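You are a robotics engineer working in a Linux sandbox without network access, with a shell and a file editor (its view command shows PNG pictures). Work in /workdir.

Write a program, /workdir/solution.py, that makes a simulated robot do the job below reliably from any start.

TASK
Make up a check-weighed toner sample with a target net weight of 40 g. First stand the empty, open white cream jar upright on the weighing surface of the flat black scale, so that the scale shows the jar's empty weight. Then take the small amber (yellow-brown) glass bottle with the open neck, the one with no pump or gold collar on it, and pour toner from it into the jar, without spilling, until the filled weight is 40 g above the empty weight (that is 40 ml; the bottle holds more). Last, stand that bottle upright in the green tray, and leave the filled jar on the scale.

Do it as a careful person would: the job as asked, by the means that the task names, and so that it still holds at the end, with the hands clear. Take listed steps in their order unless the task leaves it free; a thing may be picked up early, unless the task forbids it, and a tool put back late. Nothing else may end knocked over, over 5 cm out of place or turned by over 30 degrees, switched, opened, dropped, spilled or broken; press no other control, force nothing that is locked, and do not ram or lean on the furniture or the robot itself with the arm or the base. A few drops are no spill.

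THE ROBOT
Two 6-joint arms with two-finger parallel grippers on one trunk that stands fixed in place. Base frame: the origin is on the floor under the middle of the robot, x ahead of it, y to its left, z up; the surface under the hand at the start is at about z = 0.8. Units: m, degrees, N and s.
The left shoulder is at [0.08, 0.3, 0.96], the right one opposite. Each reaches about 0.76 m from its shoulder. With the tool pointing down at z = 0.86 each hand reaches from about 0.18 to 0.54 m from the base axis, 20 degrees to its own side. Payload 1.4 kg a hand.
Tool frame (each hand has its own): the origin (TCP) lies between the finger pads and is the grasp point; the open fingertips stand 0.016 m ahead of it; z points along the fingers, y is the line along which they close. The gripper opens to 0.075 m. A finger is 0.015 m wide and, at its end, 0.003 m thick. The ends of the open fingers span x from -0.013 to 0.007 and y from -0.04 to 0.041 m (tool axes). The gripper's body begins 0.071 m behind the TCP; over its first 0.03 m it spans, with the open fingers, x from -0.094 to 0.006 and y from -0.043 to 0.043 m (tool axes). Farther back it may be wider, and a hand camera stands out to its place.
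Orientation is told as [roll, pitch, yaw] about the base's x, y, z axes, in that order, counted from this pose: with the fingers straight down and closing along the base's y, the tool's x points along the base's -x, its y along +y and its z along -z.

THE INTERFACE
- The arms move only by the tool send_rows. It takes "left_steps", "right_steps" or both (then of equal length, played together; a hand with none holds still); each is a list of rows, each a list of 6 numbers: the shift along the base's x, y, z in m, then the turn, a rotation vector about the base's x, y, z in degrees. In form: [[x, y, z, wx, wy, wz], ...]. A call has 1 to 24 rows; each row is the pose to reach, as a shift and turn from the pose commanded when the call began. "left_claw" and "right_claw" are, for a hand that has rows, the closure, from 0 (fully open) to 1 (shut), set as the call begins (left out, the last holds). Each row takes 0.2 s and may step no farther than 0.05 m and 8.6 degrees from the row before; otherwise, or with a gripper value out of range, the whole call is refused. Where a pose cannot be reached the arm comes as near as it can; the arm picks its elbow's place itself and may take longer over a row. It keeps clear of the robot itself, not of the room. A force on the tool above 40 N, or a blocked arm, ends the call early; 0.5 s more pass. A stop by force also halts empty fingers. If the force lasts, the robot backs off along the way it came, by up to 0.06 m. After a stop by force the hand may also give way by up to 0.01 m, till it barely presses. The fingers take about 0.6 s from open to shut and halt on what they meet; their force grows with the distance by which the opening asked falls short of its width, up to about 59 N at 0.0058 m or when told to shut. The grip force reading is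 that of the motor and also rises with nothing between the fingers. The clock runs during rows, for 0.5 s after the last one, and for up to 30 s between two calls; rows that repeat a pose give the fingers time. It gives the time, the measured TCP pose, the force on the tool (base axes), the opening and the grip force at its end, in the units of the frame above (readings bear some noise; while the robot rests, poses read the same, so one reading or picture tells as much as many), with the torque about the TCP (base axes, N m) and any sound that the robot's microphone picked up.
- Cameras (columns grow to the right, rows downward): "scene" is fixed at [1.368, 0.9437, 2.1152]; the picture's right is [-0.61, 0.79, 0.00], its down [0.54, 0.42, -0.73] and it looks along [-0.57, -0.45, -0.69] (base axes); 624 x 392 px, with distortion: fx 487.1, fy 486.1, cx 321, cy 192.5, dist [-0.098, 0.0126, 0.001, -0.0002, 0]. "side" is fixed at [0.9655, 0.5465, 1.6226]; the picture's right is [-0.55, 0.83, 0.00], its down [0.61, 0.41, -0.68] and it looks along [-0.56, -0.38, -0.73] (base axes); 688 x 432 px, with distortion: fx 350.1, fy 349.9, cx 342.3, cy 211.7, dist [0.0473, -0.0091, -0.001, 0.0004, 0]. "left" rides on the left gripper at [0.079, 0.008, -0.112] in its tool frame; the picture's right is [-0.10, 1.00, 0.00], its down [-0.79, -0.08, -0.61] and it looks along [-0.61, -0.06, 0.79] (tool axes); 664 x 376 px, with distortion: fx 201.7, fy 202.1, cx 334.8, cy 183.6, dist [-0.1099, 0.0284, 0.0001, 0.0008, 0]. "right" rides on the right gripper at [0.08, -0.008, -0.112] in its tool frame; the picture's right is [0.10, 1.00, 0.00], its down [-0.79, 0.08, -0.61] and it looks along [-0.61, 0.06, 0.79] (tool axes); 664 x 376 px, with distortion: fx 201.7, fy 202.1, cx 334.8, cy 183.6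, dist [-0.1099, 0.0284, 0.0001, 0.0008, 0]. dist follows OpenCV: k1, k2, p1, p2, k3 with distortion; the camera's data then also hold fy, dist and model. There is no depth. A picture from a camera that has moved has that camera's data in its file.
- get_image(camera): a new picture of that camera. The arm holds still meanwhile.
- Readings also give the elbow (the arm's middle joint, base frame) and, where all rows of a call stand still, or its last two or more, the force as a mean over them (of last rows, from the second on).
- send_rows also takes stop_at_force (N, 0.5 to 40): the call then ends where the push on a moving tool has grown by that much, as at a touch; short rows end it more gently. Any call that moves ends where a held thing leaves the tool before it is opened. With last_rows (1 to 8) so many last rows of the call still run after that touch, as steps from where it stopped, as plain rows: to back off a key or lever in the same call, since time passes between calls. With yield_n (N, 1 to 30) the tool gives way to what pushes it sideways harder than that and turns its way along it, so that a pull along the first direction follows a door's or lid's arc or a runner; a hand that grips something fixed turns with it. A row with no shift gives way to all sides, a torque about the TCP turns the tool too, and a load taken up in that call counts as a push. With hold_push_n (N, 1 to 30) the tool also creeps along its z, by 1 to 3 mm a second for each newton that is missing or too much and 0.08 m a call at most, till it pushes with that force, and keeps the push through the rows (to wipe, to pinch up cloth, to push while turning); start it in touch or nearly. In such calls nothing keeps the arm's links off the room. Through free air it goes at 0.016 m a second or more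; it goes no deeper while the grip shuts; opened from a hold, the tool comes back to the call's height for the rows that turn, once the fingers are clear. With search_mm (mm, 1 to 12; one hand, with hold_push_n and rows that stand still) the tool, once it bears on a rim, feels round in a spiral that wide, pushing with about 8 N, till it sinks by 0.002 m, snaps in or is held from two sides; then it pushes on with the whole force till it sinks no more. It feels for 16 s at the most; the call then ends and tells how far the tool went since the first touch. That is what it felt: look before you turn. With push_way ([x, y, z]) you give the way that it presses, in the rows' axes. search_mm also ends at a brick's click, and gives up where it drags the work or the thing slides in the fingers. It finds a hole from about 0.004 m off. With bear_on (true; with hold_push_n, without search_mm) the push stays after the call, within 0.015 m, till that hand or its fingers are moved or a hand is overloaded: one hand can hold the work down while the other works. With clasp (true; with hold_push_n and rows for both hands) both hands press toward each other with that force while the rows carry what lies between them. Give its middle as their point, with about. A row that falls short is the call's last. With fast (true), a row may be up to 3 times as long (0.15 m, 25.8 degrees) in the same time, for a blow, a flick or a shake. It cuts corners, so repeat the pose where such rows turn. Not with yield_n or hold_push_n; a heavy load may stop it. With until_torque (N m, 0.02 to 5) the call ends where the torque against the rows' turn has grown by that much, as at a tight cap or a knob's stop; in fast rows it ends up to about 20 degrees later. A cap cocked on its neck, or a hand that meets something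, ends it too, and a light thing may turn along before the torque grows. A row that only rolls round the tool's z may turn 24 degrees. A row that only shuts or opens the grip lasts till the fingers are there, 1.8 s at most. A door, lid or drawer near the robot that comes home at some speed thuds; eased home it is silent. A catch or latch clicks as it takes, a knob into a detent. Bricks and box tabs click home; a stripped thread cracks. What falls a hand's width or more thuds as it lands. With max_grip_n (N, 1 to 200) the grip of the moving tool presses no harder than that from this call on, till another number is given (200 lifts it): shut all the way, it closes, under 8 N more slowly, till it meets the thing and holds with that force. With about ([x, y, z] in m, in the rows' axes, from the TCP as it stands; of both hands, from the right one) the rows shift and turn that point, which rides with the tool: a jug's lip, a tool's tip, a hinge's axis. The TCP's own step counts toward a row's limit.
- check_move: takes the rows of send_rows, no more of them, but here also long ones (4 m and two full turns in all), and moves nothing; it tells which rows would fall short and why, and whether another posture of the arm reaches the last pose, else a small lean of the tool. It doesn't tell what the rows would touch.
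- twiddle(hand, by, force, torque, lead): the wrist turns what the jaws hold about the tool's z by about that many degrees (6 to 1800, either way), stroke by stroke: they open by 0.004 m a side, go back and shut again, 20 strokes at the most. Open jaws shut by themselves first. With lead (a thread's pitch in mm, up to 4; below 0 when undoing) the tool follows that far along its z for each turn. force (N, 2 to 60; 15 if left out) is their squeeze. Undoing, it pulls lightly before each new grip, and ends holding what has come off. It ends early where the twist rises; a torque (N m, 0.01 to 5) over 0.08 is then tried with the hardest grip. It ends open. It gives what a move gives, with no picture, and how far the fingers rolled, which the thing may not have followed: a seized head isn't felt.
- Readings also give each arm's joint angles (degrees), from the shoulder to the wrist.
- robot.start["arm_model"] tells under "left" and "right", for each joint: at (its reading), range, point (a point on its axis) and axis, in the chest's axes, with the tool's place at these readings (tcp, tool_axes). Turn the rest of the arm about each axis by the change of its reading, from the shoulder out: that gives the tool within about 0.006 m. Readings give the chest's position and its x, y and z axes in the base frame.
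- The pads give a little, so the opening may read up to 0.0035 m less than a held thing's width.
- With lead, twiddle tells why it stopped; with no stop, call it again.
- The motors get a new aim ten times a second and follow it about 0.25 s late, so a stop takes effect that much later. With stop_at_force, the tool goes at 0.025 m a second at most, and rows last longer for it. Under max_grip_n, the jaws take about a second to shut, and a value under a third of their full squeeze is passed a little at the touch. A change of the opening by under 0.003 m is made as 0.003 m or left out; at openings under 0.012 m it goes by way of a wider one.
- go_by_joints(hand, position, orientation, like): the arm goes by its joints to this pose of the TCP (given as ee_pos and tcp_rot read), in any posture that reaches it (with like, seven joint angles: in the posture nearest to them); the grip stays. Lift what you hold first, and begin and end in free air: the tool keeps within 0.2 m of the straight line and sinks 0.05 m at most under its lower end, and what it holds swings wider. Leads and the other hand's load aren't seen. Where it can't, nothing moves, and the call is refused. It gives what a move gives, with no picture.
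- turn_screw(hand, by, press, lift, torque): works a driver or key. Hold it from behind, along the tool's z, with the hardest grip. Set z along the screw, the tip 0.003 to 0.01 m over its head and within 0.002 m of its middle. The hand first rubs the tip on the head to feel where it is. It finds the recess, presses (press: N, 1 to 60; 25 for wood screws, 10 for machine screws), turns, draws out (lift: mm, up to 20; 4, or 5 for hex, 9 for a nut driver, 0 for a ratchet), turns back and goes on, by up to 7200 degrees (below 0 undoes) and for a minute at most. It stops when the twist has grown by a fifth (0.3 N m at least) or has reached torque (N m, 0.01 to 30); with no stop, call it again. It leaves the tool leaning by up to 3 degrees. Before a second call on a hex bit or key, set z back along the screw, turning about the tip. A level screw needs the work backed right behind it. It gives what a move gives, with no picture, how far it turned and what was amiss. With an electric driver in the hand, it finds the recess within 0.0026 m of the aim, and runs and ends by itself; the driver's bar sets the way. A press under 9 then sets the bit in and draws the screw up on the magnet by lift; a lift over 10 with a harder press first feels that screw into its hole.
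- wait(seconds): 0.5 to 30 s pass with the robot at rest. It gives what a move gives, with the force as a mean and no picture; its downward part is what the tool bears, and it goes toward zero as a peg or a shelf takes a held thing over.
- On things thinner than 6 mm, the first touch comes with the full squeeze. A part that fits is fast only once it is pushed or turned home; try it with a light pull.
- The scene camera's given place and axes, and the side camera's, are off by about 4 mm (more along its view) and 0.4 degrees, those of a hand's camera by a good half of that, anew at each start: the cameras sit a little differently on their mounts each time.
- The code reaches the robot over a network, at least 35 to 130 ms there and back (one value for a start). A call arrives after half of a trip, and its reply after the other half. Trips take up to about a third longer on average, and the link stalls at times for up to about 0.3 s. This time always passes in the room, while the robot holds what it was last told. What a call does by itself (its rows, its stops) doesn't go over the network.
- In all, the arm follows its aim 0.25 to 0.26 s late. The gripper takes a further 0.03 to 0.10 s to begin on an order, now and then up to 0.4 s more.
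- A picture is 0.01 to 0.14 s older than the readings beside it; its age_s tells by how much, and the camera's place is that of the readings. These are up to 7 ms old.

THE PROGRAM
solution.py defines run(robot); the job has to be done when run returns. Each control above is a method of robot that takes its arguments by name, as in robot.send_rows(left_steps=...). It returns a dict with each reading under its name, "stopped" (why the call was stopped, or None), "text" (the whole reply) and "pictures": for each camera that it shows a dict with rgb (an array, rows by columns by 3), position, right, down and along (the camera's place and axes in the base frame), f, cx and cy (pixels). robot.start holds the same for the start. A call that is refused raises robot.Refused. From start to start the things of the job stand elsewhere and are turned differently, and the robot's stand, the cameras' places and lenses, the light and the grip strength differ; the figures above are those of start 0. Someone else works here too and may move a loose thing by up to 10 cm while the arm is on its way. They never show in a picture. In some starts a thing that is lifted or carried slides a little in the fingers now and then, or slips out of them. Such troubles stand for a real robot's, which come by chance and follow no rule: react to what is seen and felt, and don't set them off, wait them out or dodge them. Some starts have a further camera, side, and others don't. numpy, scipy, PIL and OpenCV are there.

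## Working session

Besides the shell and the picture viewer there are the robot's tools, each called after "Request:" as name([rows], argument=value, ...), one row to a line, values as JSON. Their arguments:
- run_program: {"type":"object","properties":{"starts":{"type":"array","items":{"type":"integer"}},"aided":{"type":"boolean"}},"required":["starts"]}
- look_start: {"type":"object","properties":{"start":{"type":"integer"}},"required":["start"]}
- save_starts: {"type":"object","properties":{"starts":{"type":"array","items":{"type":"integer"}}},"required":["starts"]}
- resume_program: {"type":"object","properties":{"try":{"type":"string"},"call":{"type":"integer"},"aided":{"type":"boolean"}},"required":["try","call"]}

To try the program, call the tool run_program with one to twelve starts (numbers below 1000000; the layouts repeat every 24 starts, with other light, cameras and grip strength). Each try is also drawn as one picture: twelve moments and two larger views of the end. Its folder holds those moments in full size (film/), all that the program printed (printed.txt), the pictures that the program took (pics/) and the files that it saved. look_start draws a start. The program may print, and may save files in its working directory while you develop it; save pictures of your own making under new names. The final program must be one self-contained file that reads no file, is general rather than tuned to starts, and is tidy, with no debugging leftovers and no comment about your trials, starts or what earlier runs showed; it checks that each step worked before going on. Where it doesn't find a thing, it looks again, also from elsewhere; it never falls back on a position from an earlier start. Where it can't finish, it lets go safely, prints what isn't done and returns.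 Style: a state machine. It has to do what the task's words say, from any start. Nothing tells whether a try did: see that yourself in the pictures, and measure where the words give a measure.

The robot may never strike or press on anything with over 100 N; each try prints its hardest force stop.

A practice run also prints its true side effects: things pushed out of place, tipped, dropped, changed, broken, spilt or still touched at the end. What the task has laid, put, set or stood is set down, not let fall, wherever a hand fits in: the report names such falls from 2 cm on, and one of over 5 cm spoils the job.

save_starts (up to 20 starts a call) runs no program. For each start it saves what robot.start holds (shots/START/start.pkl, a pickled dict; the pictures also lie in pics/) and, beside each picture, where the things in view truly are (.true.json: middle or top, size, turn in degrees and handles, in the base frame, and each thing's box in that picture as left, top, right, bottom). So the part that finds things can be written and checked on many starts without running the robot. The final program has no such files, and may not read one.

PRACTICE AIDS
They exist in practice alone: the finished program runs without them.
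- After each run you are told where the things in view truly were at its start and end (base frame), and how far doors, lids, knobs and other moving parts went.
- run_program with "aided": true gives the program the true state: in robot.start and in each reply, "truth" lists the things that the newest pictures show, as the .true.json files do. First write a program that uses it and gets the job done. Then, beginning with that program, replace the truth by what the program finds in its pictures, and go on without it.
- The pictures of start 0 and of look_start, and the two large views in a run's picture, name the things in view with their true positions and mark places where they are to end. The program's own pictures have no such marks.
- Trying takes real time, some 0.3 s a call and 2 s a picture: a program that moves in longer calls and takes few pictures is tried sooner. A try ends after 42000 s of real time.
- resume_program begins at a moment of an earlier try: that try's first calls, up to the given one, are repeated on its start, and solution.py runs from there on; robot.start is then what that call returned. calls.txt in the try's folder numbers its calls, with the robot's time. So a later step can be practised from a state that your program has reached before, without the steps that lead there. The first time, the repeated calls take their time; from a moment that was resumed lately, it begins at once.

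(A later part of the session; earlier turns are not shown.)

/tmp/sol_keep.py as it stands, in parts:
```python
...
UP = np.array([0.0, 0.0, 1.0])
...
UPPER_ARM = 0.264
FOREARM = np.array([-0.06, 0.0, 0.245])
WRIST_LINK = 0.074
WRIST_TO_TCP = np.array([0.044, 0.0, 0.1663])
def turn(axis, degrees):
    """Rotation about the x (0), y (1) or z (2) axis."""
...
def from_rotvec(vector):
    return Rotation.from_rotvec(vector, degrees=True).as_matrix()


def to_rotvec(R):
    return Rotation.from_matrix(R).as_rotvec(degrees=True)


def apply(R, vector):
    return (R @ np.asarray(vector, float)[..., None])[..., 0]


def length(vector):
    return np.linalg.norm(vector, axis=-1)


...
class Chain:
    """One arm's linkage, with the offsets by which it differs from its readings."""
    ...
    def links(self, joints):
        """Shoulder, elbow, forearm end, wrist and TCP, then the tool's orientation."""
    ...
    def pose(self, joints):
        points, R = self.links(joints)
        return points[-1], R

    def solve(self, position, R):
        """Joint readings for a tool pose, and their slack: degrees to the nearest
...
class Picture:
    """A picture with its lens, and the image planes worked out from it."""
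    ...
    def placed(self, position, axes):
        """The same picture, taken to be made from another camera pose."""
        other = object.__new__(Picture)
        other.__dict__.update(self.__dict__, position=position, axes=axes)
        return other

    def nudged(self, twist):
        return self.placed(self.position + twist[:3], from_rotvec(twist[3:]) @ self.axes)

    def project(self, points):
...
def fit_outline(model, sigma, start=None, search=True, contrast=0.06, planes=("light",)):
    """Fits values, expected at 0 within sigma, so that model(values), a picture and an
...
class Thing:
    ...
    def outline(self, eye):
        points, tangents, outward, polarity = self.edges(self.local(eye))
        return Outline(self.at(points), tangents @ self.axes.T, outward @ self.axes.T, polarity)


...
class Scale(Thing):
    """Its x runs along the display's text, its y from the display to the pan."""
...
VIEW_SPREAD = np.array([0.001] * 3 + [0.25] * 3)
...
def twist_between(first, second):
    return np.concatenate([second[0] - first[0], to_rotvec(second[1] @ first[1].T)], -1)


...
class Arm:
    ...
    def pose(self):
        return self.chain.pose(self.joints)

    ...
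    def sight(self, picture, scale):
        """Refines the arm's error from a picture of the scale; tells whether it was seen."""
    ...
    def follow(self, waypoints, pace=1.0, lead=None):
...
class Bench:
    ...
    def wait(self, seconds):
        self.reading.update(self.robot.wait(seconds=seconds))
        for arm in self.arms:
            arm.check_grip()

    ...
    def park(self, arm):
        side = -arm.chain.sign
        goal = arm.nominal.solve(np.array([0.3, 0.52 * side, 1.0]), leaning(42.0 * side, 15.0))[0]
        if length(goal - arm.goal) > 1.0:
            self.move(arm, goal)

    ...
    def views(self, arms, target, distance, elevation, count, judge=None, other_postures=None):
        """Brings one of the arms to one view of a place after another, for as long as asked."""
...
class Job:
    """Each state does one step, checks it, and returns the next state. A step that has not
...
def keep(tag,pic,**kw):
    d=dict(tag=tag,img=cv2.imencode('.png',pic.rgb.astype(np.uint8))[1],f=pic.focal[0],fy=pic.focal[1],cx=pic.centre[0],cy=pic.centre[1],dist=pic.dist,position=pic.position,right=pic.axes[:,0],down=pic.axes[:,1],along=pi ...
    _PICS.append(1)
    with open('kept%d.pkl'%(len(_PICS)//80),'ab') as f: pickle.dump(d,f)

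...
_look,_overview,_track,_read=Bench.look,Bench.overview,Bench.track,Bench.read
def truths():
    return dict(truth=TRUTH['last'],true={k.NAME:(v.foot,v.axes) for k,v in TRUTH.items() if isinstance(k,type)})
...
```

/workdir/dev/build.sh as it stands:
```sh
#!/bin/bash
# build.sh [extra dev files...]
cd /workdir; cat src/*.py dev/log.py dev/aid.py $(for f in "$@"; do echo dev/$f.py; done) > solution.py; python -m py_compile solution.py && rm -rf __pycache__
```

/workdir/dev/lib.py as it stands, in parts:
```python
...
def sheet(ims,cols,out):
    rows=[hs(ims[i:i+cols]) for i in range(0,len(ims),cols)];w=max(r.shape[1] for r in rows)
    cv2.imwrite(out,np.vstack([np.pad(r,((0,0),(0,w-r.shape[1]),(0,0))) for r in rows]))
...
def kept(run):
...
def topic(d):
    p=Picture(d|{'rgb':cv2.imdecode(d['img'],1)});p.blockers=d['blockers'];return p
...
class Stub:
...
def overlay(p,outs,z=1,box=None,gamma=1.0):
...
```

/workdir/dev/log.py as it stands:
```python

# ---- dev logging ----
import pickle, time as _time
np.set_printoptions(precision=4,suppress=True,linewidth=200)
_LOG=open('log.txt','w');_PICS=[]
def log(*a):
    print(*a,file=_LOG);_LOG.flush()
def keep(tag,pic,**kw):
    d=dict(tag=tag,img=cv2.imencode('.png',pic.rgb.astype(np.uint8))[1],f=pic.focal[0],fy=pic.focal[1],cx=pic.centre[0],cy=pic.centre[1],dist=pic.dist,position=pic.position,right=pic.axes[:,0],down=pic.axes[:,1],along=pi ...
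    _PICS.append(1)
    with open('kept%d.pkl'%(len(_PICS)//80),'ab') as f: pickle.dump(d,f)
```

View /workdir/view/a.png

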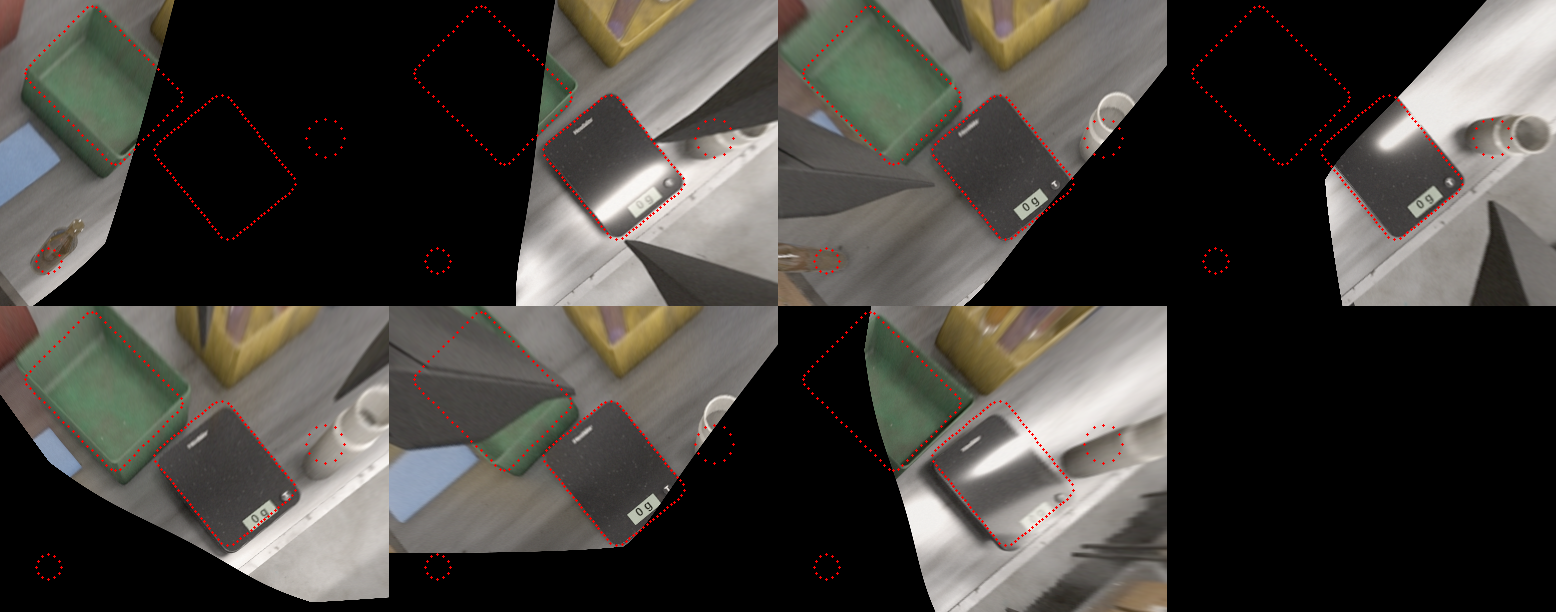

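```bash
cd /workdir/dev && cat > cal7.py <<'EOF'
from lib import *
from scipy.optimize import least_squares
np.set_printoptions(precision=1)
D=pickle.load(open('/tmp/sight.pkl','rb'))
def campose(hand,s,e,extra):
    c=Chain(hand,e);q=s['q']+e[:6];X=np.zeros((7,6));X.flat[list(extra)]=e[15:15+len(extra)]
    p=c.base.copy();R=np.eye(3)
    for i,(J,l) in enumerate([(turn(2,c.sign*q[0]),[.02,0,0]),(turn(1,q[1]),UPPER_ARM*UP),(turn(1,q[2]),FOREARM),(turn(1,q[3]),WRIST_LINK*UP),(turn(0,c.sign*(q[4]-90)),[0,0,0]),(turn(2,c.sign*q[5]),WRIST_TO_TCP),(np.eye(3),[0,0,0])]):
        p=p+R@X[i,:3]*.004;R=R@from_rotvec(X[i,3:])@J;p=p+R@l
    return p+R@(s['mount'][0]+e[9:12]),R@from_rotvec(e[12:15])@s['mount'][1]
sig=np.r_[2,.6,.6,5,5,5,.025,.025,.025,.003,.003,.003,.3,.3,.3,3,3]
for (run,hand),S in D.items():
    S=[s for i,s in enumerate(S) if all(length(s['q']-t['q'])>5 for t in S[:i])]
    W=[np.linalg.cholesky(np.linalg.inv(np.linalg.inv(s['info'])+np.diag(VIEW_SPREAD**2))).T for s in S]
    for extra in[(),(3,4)]:
        res=lambda x:np.concatenate([w@twist_between(campose(hand,s,x*sig,extra),s['pose']) for w,s in zip(W,S)]+[x])
        r=least_squares(res,np.zeros(17),loss='soft_l1',f_scale=3);e=r.x*sig
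        print(run[4:],hand[0],(r.fun[:-17].reshape(-1,6)**2).sum(1).round(),e[:6],e[6:12]*1e3,e[15:])
EOF
python cal7.py
```

```text
start6 l [  7.   6.  38. 126.   9.  61.] [ 1.6 -0.2 -0.7  9.9 -0.4  1.8] [ 32.3  10.9 -16.7  -4.8  -0.   -1.5] [0. 0.]
start6 l [  8.   5.  31. 128.   8.  63.] [ 1.7 -0.4 -0.7 10.  -0.7  2.2] [ 33.9  12.6 -17.2  -4.9  -0.3  -1.6] [ 0.6 -0.2]
start1 l [1. 2. 1. 2. 1. 1. 0.] [-0.5  0.1  0.1 -0.8 -0.5  5.1] [-5.8  2.1 -0.7 -0.5  0.6  0.4] [0. 0.]
start1 l [1. 2. 1. 1. 1. 0. 0.] [-0.4  0.1  0.1 -0.7 -1.   5.4] [-3.4  3.4 -2.3 -0.8  0.4 -0.1] [ 0.4 -0.6]
start1 r [  1.   2.   1.   1.   3.   2.   2.   4.   3.   7.   5.   2. 128.] [ 0.2 -0.3  0.3 -1.2  0.8 -0.7] [-4.8  0.3  1.  -0.4  2.  -4.3] [0. 0.]
start1 r [  0.   1.   1.   1.   3.   2.   1.   3.   3.   7.   6.   1. 127.] [ 0.3 -0.4  0.4 -1.3  0.5 -0.5] [-4.7 -0.5  2.7 -0.4  1.9 -3.7] [-0.5 -0. ]
start8 l [1. 1. 1. 0. 2. 2. 2.] [-0.3 -0.1  0.4 -0.4  0.7 -0.2] [-5.  -3.9  0.9  0.2  0.  -0.8] [0. 0.]
start8 l [1. 1. 1. 0. 1. 2. 1.] [-0.4  0.1  0.3 -0.3  0.3 -0. ] [-4.2 -3.3 -0.  -0.1 -0.1 -1.3] [ 0.3 -0.5]
start8 r [1. 3. 4. 0. 2. 1. 5.] [ 0.4 -0.  -0.2  1.9 -0.4 -1.8] [ 7.2 -2.  -5.5 -1.7  1.   4.8] [0. 0.]
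start8 r [2. 3. 4. 1. 1. 0. 5.] [ 0.4  0.1 -0.2  1.9 -0.5 -1.7] [ 7.6 -2.6 -5.4 -1.7  1.   5.1] [-0.1 -0.3]
start21 l [1. 3. 7. 3. 5.] [-1.4  0.4  0.1 -0.7 -1.5  1.2] [-15.8  -3.9  -4.1  -2.5   0.6   0.5] [0. 0.]
start21 l [1. 2. 8. 1. 2.] [-0.9  0.1 -0.  -0.7 -2.1  2.1] [-10.6   1.1  -2.9  -2.1  -0.1   1.2] [ 1.  -0.6]
start21 r [1. 9. 2. 1. 0. 2.] [ 0.3 -0.2  0.2  0.6 -0.1  3.1] [ 1.6 -4.4 -0.1  0.6 -0.9 -1.7] [0. 0.]
start21 r [1. 9. 1. 1. 0. 2.] [ 0.4  0.   0.3  0.7 -0.2  3.3] [ 2.1 -5.4 -0.9  0.4 -0.9 -1.8] [-0.2 -0.4]
```

```bash
cd /workdir && cat > dev/x1.py <<'EOF'
def calibrate(self):
    b=self.bench;scale=self.things[Scale]
    for arm in self.arms[:1]:
        seen=[]
        def shot(tag):keep(tag,_look(b,arm),hand=arm.hand,joints=arm.joints,error=arm.error,mount=arm.mount,held=[],**truths())
        for _ in b.views([arm], scale.foot, 0.25, 75.0, 12, lambda j:sum(np.exp(-(length(j-s)/60.)**2) for s in seen)):
            q=arm.goal.copy();seen.append(q);shot('arrive');b.wait(1.5);shot('wait')
            if len(seen)<=6:
                for s in(1,-1):
                    d=s*np.array([6,-5,5,-5,6,6.]);arm.follow([q+d]);arm.follow([q],.4);shot(f'from{s}')
        b.park(arm)
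Job.calibrate=calibrate
EOF
dev/build.sh cheat x1
```

```text
(no output)
```

Request:
run_program(starts=[6], aided=true)

```text
start 6: the program ran to its end; ended at 131 s after 113 calls; force stops 0; side effects: none; picture: runs/013_start6/film.png
truly, at the start (base frame, m): cream jar middle [0.651, -0.236, 0.828], turned 9.0 degrees; check scale pan top [0.613, -0.043, 0.818], turned -51.0 degrees; perfume bottle middle [0.43, 0.262, 0.844], turned 20.0 degrees; green pass tray top [0.746, 0.163, 0.804], turned -135.0 degrees; check scale tare button middle [0.567, -0.152, 0.819], slid to -0.0 (shut 0.0, open 0.002); check scale middle [0.599, -0.055, 0.809], turned -51.0 degrees; wiping cloth middle [0.619, 0.338, 0.801], its own corners [[0.591, 0.444, 0.801], [0.59, 0.443, 0.803], [0.713, 0.288, 0.803], [0.716, 0.289, 0.801]], 54% lying open
truly, at the end (base frame, m): cream jar middle [0.651, -0.236, 0.828], turned 9.0 degrees; check scale pan top [0.613, -0.043, 0.818], turned -51.0 degrees; perfume bottle middle [0.43, 0.262, 0.844], turned 20.0 degrees; green pass tray top [0.746, 0.163, 0.804], turned -135.0 degrees; wiping cloth middle [0.619, 0.338, 0.801], its own corners [[0.591, 0.444, 0.801], [0.59, 0.443, 0.803], [0.713, 0.288, 0.803], [0.716, 0.289, 0.801]], 54% lying open
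truly, parts that move: check scale tare button slides from 0 (shut) to 2 (open) mm: -0 at the start, -0 to -0 on the way, -0 at the end
```

```bash
cd /workdir/dev && cat > cal8.py <<'EOF'
from lib import *
np.set_printoptions(precision=1)
e=np.array([1.6,-0.2,-0.7,9.9,-0.4,1.8,.0323,.0109,-.0167,-.0048,0,-.0015]);out=[];ims=[]
for d in kept('013_start6'):
    if d['tag'][:4] not in('arri','wait','from'):continue
    c=Chain('left',e);t,R=c.pose(d['joints']);p=p0=topic(d).placed(t+R@(d['mount'][0]+e[9:]),R@d['mount'][1]);p.blockers=np.zeros((0,4))
    scale=Scale(*d['true']['scale']);o=scale.outline(p.position)
    f=fit_outline(lambda t:(p.nudged(t),o),[.01]*3+[2]*3);p=p.nudged(f.values)
    for _ in range(2):f=fit_outline(lambda t:(p.nudged(t),o),[.03]*3+[6]*3,search=False);p=p.nudged(f.values)
    tw=twist_between((p0.position,p0.axes),(p.position,p.axes));app=p0.position+p0.axes@((scale.foot-p.position)@p.axes)-scale.foot
    print(d['tag'].ljust(7),d['joints'].round(),tw*([1e3]*3+[1]*3),'apparent',app*1e3,round(f.support,2),round(f.visible,2))
    out.append(dict(q=d['joints'],pose=(p.position,p.axes),info=f.information,mount=d['mount'],tag=d['tag'],sup=f.support))
pickle.dump(out,open('/tmp/sight6.pkl','wb'))
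EOF
python cal8.py
```

```text
arrive  [ 38.  42.  50.  57.  92. -55.] [-1.9  1.8  0.2 -0.6  0.2 -0.1] apparent [ 2.8  1.2 -1.9] 0.95 1.0
wait    [ 38.  42.  50.  57.  92. -55.] [-2.1  1.9  0.  -0.7  0.1 -0. ] apparent [ 2.8  1.1 -1.7] 0.95 1.0
from1   [ 38.  42.  51.  57.  93. -56.] [-3.3 -1.   1.1 -0.3  0.  -0.2] apparent [ 4.   2.9 -2.1] 0.84 1.0
from-1  [ 38.  44.  49.  58.  92. -56.] [-1.7  2.1 -0.9 -0.5  0.3 -0.2] apparent [ 3.5  0.5 -0. ] 0.97 1.0
arrive  [ 39.  44.  46.  64. 107.  91.] [-3.  -4.5  4.1  0.3  0.8 -0.1] apparent [ 6.3  3.3 -1.7] 0.99 1.0
wait    [ 39.  45.  46.  64. 107.  91.] [-3.3 -4.2  3.8  0.2  0.6 -0.1] apparent [ 6.   3.5 -1.7] 0.98 1.0
from1   [ 39.  44.  45.  64. 107.  92.] [-5.1 -6.6  3.8  0.4  0.7 -0.2] apparent [ 8.   5.7 -1.6] 0.99 1.0
from-1  [ 39.  46.  45.  64. 107.  91.] [-3.2 -3.9  3.3  0.3  0.8 -0.1] apparent [ 6.5  3.1 -0.6] 0.94 1.0
arrive  [ 21.  34.  74.  32.  59. -90.] [-10.8   1.    3.5   0.2  -1.6   1.6] apparent [-1.1 -1.8 -3. ] 0.93 1.0
wait    [ 21.  34.  74.  32.  59. -90.] [-11.3   1.    3.5   0.2  -1.6   1.7] apparent [-1.3 -1.9 -2.9] 0.93 1.0
from1   [ 22.  32.  75.  31.  60. -90.] [-7.3  1.5  4.   0.  -1.4  1.2] apparent [-2.8 -1.7 -4.2] 0.97 1.0
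from-1  [ 21.  34.  74.  31.  59. -90.] [-13.2   3.8   3.    0.1  -1.8   2.2] apparent [-2.5 -4.4 -2.8] 0.91 1.0
arrive  [ 40.  32.  75.  36. 103.  16.] [12.2  2.7  0.1  0.3  0.   0.6] apparent [-13.3  -6.    0.5] 0.97 1.0
wait    [ 40.  32.  75.  36. 103.  16.] [12.5  2.7 -0.1  0.3 -0.   0.7] apparent [-13.8  -6.3   0.6] 0.97 1.0
from1   [ 40.  30.  75.  35. 104.  17.] [11.2  0.6  1.2  0.4 -0.1  0.5] apparent [-12.6  -3.8  -1.1] 1.0 1.0
from-1  [ 40.  32.  74.  37. 103.  16.] [11.6  2.8  0.5  0.3  0.1  0.7] apparent [-12.7  -6.5   0.4] 0.98 1.0
arrive  [ 51.  53.  39.  59. 132. 111.] [ 0.8 -3.2 -0.3  0.5  1.   0.3] apparent [3.3 0.3 2.5] 0.89 0.97
wait    [ 51.  53.  38.  60. 132. 111.] [ 0.6 -3.1 -0.1  0.4  0.9  0.3] apparent [3.3 0.5 2.3] 0.89 0.97
from1   [ 51.  53.  39.  59. 133. 111.] [-1.6 -3.9  0.4  0.3  0.9 -0. ] apparent [4.7 2.8 2.1] 0.87 0.97
from-1  [ 51.  54.  38.  60. 132. 111.] [-0.  -2.5 -0.6  0.3  1.   0.3] apparent [4.  0.5 3.4] 0.87 0.98
arrive  [ 21.  12. 107.  15.  70. -18.] [ 6.4  1.2  1.7  0.1 -0.9  1.1] apparent [-13.9  -5.4  -4.2] 0.93 1.0
wait    [ 21.  12. 108.  15.  70. -18.] [ 6.6  1.5  1.9  0.1 -0.9  0.9] apparent [-13.6  -5.3  -4.4] 0.93 1.0
from1   [ 21.  10. 109.  13.  70. -18.] [ 6.   2.2  2.2  0.  -1.1  1. ] apparent [-13.6  -5.8  -5.8] 0.95 1.0
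from-1  [ 21.  12. 107.  15.  69. -19.] [ 6.6  3.5  2.3  0.2 -1.   1.2] apparent [-15.3  -8.4  -4.7] 0.94 1.0
arrive  [ 26.  56.  32.  48.  63. -86.] [-21.2  -1.    0.2  -0.2  -0.9   0.4] apparent [16.7  2.  -0.5] 0.97 0.98
wait    [ 26.  56.  32.  48.  63. -86.] [-21.2  -0.9   0.8  -0.3  -1.    0.5] apparent [16.2  2.1 -1.2] 0.97 0.98
arrive  [ 47.  -4. 120.  19. 112.  80.] [ 27.8  -0.7 -18.   -1.6  -0.9   0.1] apparent [-31.    5.3  11.3] 0.79 1.0
wait    [ 47.  -4. 120.  19. 112.  80.] [16.  -7.2 -6.1  0.1 -0.6  1.3] apparent [-19.4  -0.9   2.7] 0.87 1.0
arrive  [28. 46. 52. 36. 64. 36.] [-9.  -2.6  2.   0.1 -0.6 -0.3] apparent [ 7.1  3.1 -3.7] 0.86 1.0
wait    [28. 46. 53. 36. 64. 36.] [-9.2 -2.8  1.8  0.2 -0.6 -0.3] apparent [ 7.4  2.8 -3.3] 0.86 1.0
arrive  [  8.  46.  52.  61.  44. -61.] [-32.4 -10.7   3.    0.2  -1.7   3.2] apparent [ 9.5  5.4 -4.4] 0.53 1.0
wait    [  8.  46.  52.  61.  44. -61.] [-32.  -10.9   3.1   0.2  -1.7   3.2] apparent [ 9.4  5.6 -4.3] 0.53 1.0
arrive  [ 51.  54.  37.  60. 132. 111.] [-0.9 -3.1  0.3  0.4  1.   0.1] apparent [4.4 1.4 2.2] 0.88 0.97
wait    [ 51.  54.  37.  60. 132. 111.] [-0.6 -3.4  0.1  0.4  1.   0.2] apparent [4.4 1.2 2.3] 0.88 0.97
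```

```bash
cd /workdir/dev && cat > cal9.py <<'EOF'
from lib import *
np.set_printoptions(precision=1)
S=[s for s in pickle.load(open('/tmp/sight6.pkl','rb')) if s['tag']=='wait' and s['sup']>.8][:-1]+pickle.load(open('/tmp/sight.pkl','rb'))['011_start6','left'][1:6]
c=Chain('left')
for s in sorted(S,key=lambda s:c.pose(s['q'])[0][0]):
    pts,R=c.links(s['q']);Rt=s['pose'][1]@s['mount'][1].T;pt=s['pose'][0]-Rt@s['mount'][0];w=to_rotvec(Rt@R.T);R0=turn(2,-s['q'][0])
    print(s['q'].round(),'tcp',(pts[-1]*1e3).round(),'dTCP',((pt-pts[-1])*1e3).round(),'plane',((pt-pts[-1])@R0*1e3).round(),'tool',((pt-pts[-1])@R*1e3).round(),'w',w,w@R0)
K=[d for d in kept('013_start6') if d['hand'] in('scene','side')];ims=[]
e=np.array([1.6,-0.2,-0.7,9.9,-0.4,1.8,.0323,.0109,-.0167])
st=Stub(6);a=Arm(st,dict(st.start),'left')
for n in('scene','side'):
    p=Picture(st.start['pictures'][n]);o=[]
    for ch in(Chain('left'),Chain('left',e)):
        pts,R=ch.links(a.joints);o.append(np.r_[pts,pts[-1]+np.array([[0,.04,.016],[0,-.04,.016],[.08,.008,-.112],[-.094,.043,-.071],[-.094,-.043,-.071],[.006,.043,-.071],[.006,-.043,-.071]])@R.T])
    ims.append(overlay(p,o,3,(p.project(o[0][3]),240,240),.6))
sheet(ims,2,'../view/a.png')
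EOF
python cal9.py
```

```text
[ 47.  -4. 120.  19. 112.  80.] tcp [359.   7. 992.] dTCP [ 22.  23. -38.] plane [ -2.  32. -38.] tool [-14.  32.  35.] w [5.3 6.1 0.7] [-0.9  8.   0.7]
[ 21.  12. 108.  15.  70. -18.] tcp [469.  93. 957.] dTCP [  6.  11. -25.] plane [  2.  13. -25.] tool [21. 12. 13.] w [2.4 8.6 0.4] [-0.9  8.9  0.4]
[ 40.  32.  75.  36. 103.  16.] tcp [479. -14. 957.] dTCP [ 12.  24. -24.] plane [ -6.  26. -24.] tool [13. 26. 21.] w [4.9 7.4 0.3] [-1.   8.8  0.3]
[ 41.  28.  79.  27. 104.  15.] tcp [486. -29. 986.] dTCP [ 14.  23. -29.] plane [ -4.  27. -29.] tool [18. 27. 23.] w [5.1 7.2 0.2] [-0.9  8.8  0.2]
[ 39.  45.  46.  64. 107.  91.] tcp [499. -45. 986.] dTCP [ -8.  21. -20.] plane [-20.  11. -20.] tool [-9. 26. 13.] w [ 4.9  7.8 -0.2] [-1.1  9.1 -0.2]
[ 51.  53.  38.  60. 132. 111.] tcp [ 501. -114.  985.] dTCP [  0.  25. -27.] plane [-19.  16. -27.] tool [-13.  27.  21.] w [ 6.   6.5 -0.3] [-1.3  8.7 -0.3]
[ 40.  41.  52.  54. 108.  91.] tcp [ 508.  -60. 1000.] dTCP [ -1.  22. -26.] plane [-15.  17. -26.] tool [-12.  26.  19.] w [ 5.1  7.9 -0.1] [-1.1  9.3 -0.1]
[ 38.  42.  50.  57.  92. -55.] tcp [514.  -1. 986.] dTCP [-10.  18. -21.] plane [-18.   8. -21.] tool [ 21. -18.  10.] w [ 4.   7.8 -0.3] [-1.6  8.6 -0.3]
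[ 38.  42.  50.  57.  92. -55.] tcp [514.  -0. 986.] dTCP [-10.  17. -22.] plane [-19.   8. -22.] tool [ 21. -18.  10.] w [ 4.   7.8 -0.2] [-1.6  8.6 -0.2]
[28. 46. 53. 36. 64. 36.] tcp [533. -60. 989.] dTCP [-10.   9. -23.] plane [-13.   4. -23.] tool [17. 20.  5.] w [ 3.8  8.7 -0.8] [-0.8  9.4 -0.8]
[ 44.  50.  44.  34. 119.  86.] tcp [ 563. -128. 1026.] dTCP [ -0.  17. -37.] plane [-12.  12. -37.] tool [-1. 37. 17.] w [ 5.6  7.1 -0.8] [-0.9  8.9 -0.8]
[ 21.  34.  74.  32.  59. -90.] tcp [577.  46. 980.] dTCP [-14.   6. -29.] plane [-16.   1. -29.] tool [  7. -31.  10.] w [2.7 8.1 1.2] [-0.5  8.5  1.2]
[ 28.  49.  44.  34.  64. -86.] tcp [ 625.  -37. 1032.] dTCP [-20.   4. -37.] plane [-20.  -5. -37.] tool [  1. -42.   9.] w [ 3.3  8.4 -0.5] [-1.   9.  -0.5]
[ 26.  56.  32.  48.  63. -86.] tcp [626. -19. 998.] dTCP [-29.   5. -32.] plane [-28.  -8. -32.] tool [ -2. -43.   7.] w [ 3.   8.4 -0.1] [-1.   8.9 -0.1]
```

View /workdir/view/a.png

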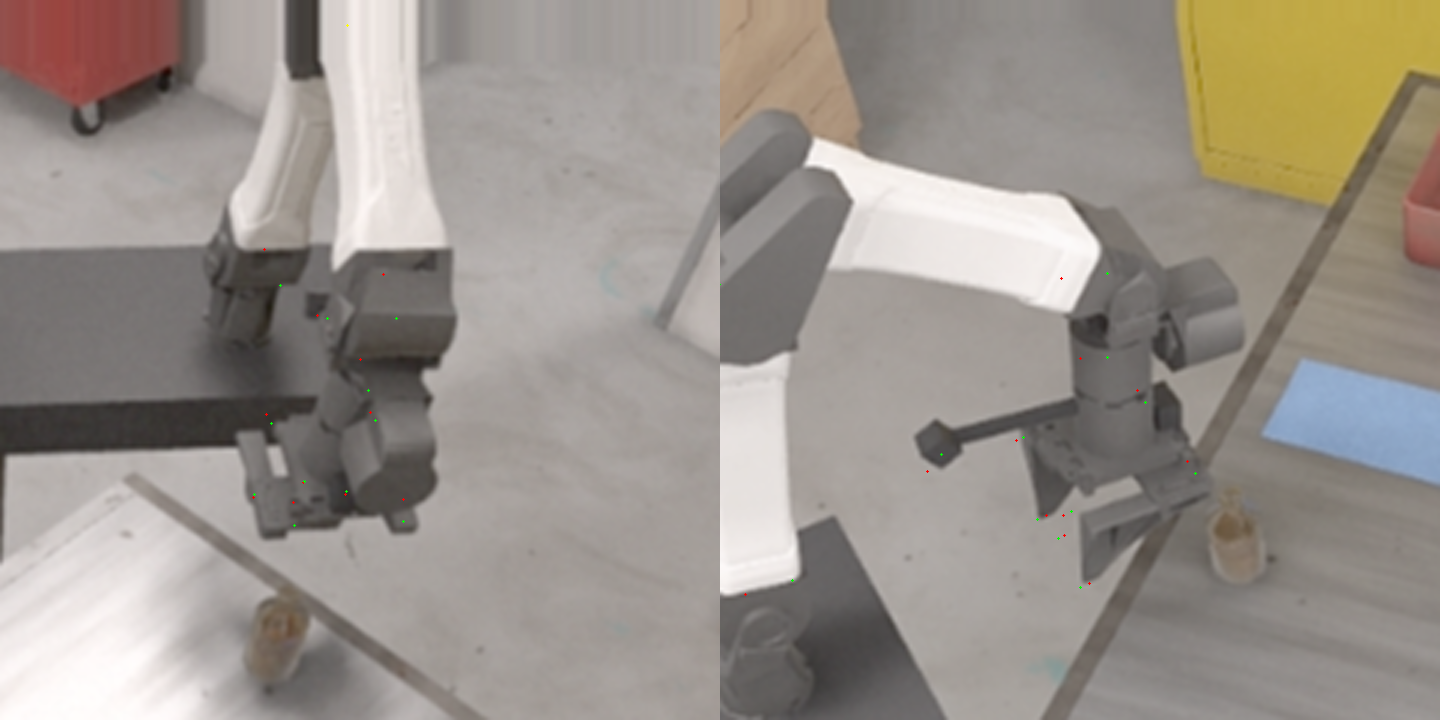

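```bash
cd /workdir/dev && cat > cal10.py <<'EOF'
from lib import *
from scipy.optimize import least_squares
np.set_printoptions(precision=1)
S=[s for s in pickle.load(open('/tmp/sight6.pkl','rb')) if s['tag']=='wait' and s['sup']>.8][:-1]+pickle.load(open('/tmp/sight.pkl','rb'))['011_start6','left'][1:6]
S=[s for s in S if s['q'][4]>55];hand='left'
Q=np.array([s['q'] for s in S]);P=np.array([s['pose'][0] for s in S]);RR=np.array([s['pose'][1] for s in S]);mount=S[0]['mount']
W=np.array([np.linalg.cholesky(np.linalg.inv(np.linalg.inv(s['info'])+np.diag(VIEW_SPREAD**2))).T for s in S])
G={'pre':(3,.03),'link':(18,.02),'rot':(18,3),'affine':(9,.1),'linq':(18,.02),'gain':(6,5),'lin12':(6,.03),'ecc':(12,4),'cross':(36,4)}
def model(e,x):
    c=Chain(hand,e);q=Q
    if 'pre' in x:p,R=Chain(hand).pose(Q);q=Chain(hand).solve(p+x['pre'],R)[0]
    dq=(Q-Q.mean(0))/57;q=q+e[:6]
    if 'gain' in x:q=q+dq*x['gain']
    if 'cross' in x:q=q+dq@x['cross'].reshape(6,6)
    if 'ecc' in x:q=q+np.sin(2*dq)*x['ecc'][:6]+np.cos(2*dq)*x['ecc'][6:]
    L=x.get('link',np.zeros(18)).reshape(6,3);T=x.get('rot',np.zeros(18)).reshape(6,3);p=c.base;R=np.eye(3)
    for i,(J,l) in enumerate([(turn(2,c.sign*q[:,0]),[.02,0,0]),(turn(1,q[:,1]),UPPER_ARM*UP),(turn(1,q[:,2]),FOREARM),(turn(1,q[:,3]),WRIST_LINK*UP),(turn(0,c.sign*(q[:,4]-90)),[0,0,0]),(turn(2,c.sign*q[:,5]),WRIST_TO_TCP)]):
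        R=R@from_rotvec(T[i])@J;p=p+R@(l+L[i])
    if 'affine' in x:p=p+(p-p.mean(0))@x['affine'].reshape(3,3)
    if 'linq' in x:p=p+dq@x['linq'].reshape(6,3)
    if 'lin12' in x:p=p+dq[:,1:3]@x['lin12'].reshape(2,3)
    return p+R@(mount[0]+e[9:12]),R@from_rotvec(e[12:15])@mount[1]
base=np.r_[5,5,5,6,6,6,.04,.04,.04,.003,.003,.003,.3,.3,.3]
for names in [()]+[(k,) for k in G]+[('link','rot')]:
    sig=np.concatenate([base]+[np.full(*G[k]) for k in names])
    def un(z):
        z=z*sig;x={};i=15
        for k in names:x[k]=z[i:i+G[k][0]];i+=G[k][0]
        return z[:15],x
    r=least_squares(lambda z:np.r_[apply(W,twist_between(model(*un(z)),(P,RR))).ravel(),z],np.zeros(len(sig)));e,x=un(r.x)
    print(names,'chi',round((r.fun[:6*len(S)]**2).sum()),'evid',round(2*r.cost+np.linalg.slogdet(r.jac.T@r.jac)[1]),e[:6],e[6:12]*1e3,*[(v*(1e3 if G[k][1]<.5 else 1)).round(0 if G[k][1]<.5 else 1) for k,v in x.items() if len(v)<20])
EOF
python cal10.py
```

```text
Traceback (most recent call last):
  File "/workdir/dev/cal10.py", line 30, in <module>
    r=least_squares(lambda z:np.r_[apply(W,twist_between(model(*un(z)),(P,RR))).ravel(),z],np.zeros(len(sig)));e,x=un(r.x)
  File "/workdir/dev/cal10.py", line 30, in <lambda>
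    r=least_squares(lambda z:np.r_[apply(W,twist_between(model(*un(z)),(P,RR))).ravel(),z],np.zeros(len(sig)));e,x=un(r.x)
                                           ~~~~~~~~~~~~~^^^^^^^^^^^^^^^^^^^^^^
  File "solution_src", line 623, in twist_between
ValueError: operands could not be broadcast together with remapped shapes [original->remapped]: (14,3,3)->(14,newaxis,newaxis) (3,3,14)->(3,newaxis,newaxis)  and requested shape (3,14)
```

```bash
cd /workdir && ls && ls src dev runs && wc -l src/*
```

```text
dev
pics
runs
shots
solution.py
src
start0
view
dev:
aid.py
base.py
build.sh
cal1.py
cal10.py
cal2.py
cal3.py
cal4.py
cal5.py
cal6.py
cal7.py
cal8.py
cal9.py
cheat.py
disp.py
e1.py
e2.py
e3.py
e4.py
e5.py
e6.py
e7.py
ehelp.py
err11.py
f1.py
fake.py
feas.py
feas2.py
feas3.py
fing.py
g1.py
g2.py
g3.py
g4.py
geo1.py
geo2.py
geo3.py
kin0.py
lay.py
layouts.py
lib.py
log.py
mont.py
sheet.py
show.py
sub.py
survey.py
v1.py
v2.py
v3.py
vis0.py
x1.py

runs:
003_start0
004_start0
005_start10
005_start4
006_start13
007_start13
008_start14
009_start11
009_start2
010_start11
011_start1
011_start21
011_start6
011_start8
012_start21
013_start6

src:
10_geometry.py
20_camera.py
30_things.py
35_display.py
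40_arm.py
50_planning.py
60_finding.py
70_bench.py
80_job.py
  136 src/10_geometry.py
  190 src/20_camera.py
  213 src/30_things.py
   59 src/35_display.py
  222 src/40_arm.py
  191 src/50_planning.py
   14 src/60_finding.py
  160 src/70_bench.py
  247 src/80_job.py
 1432 total
```

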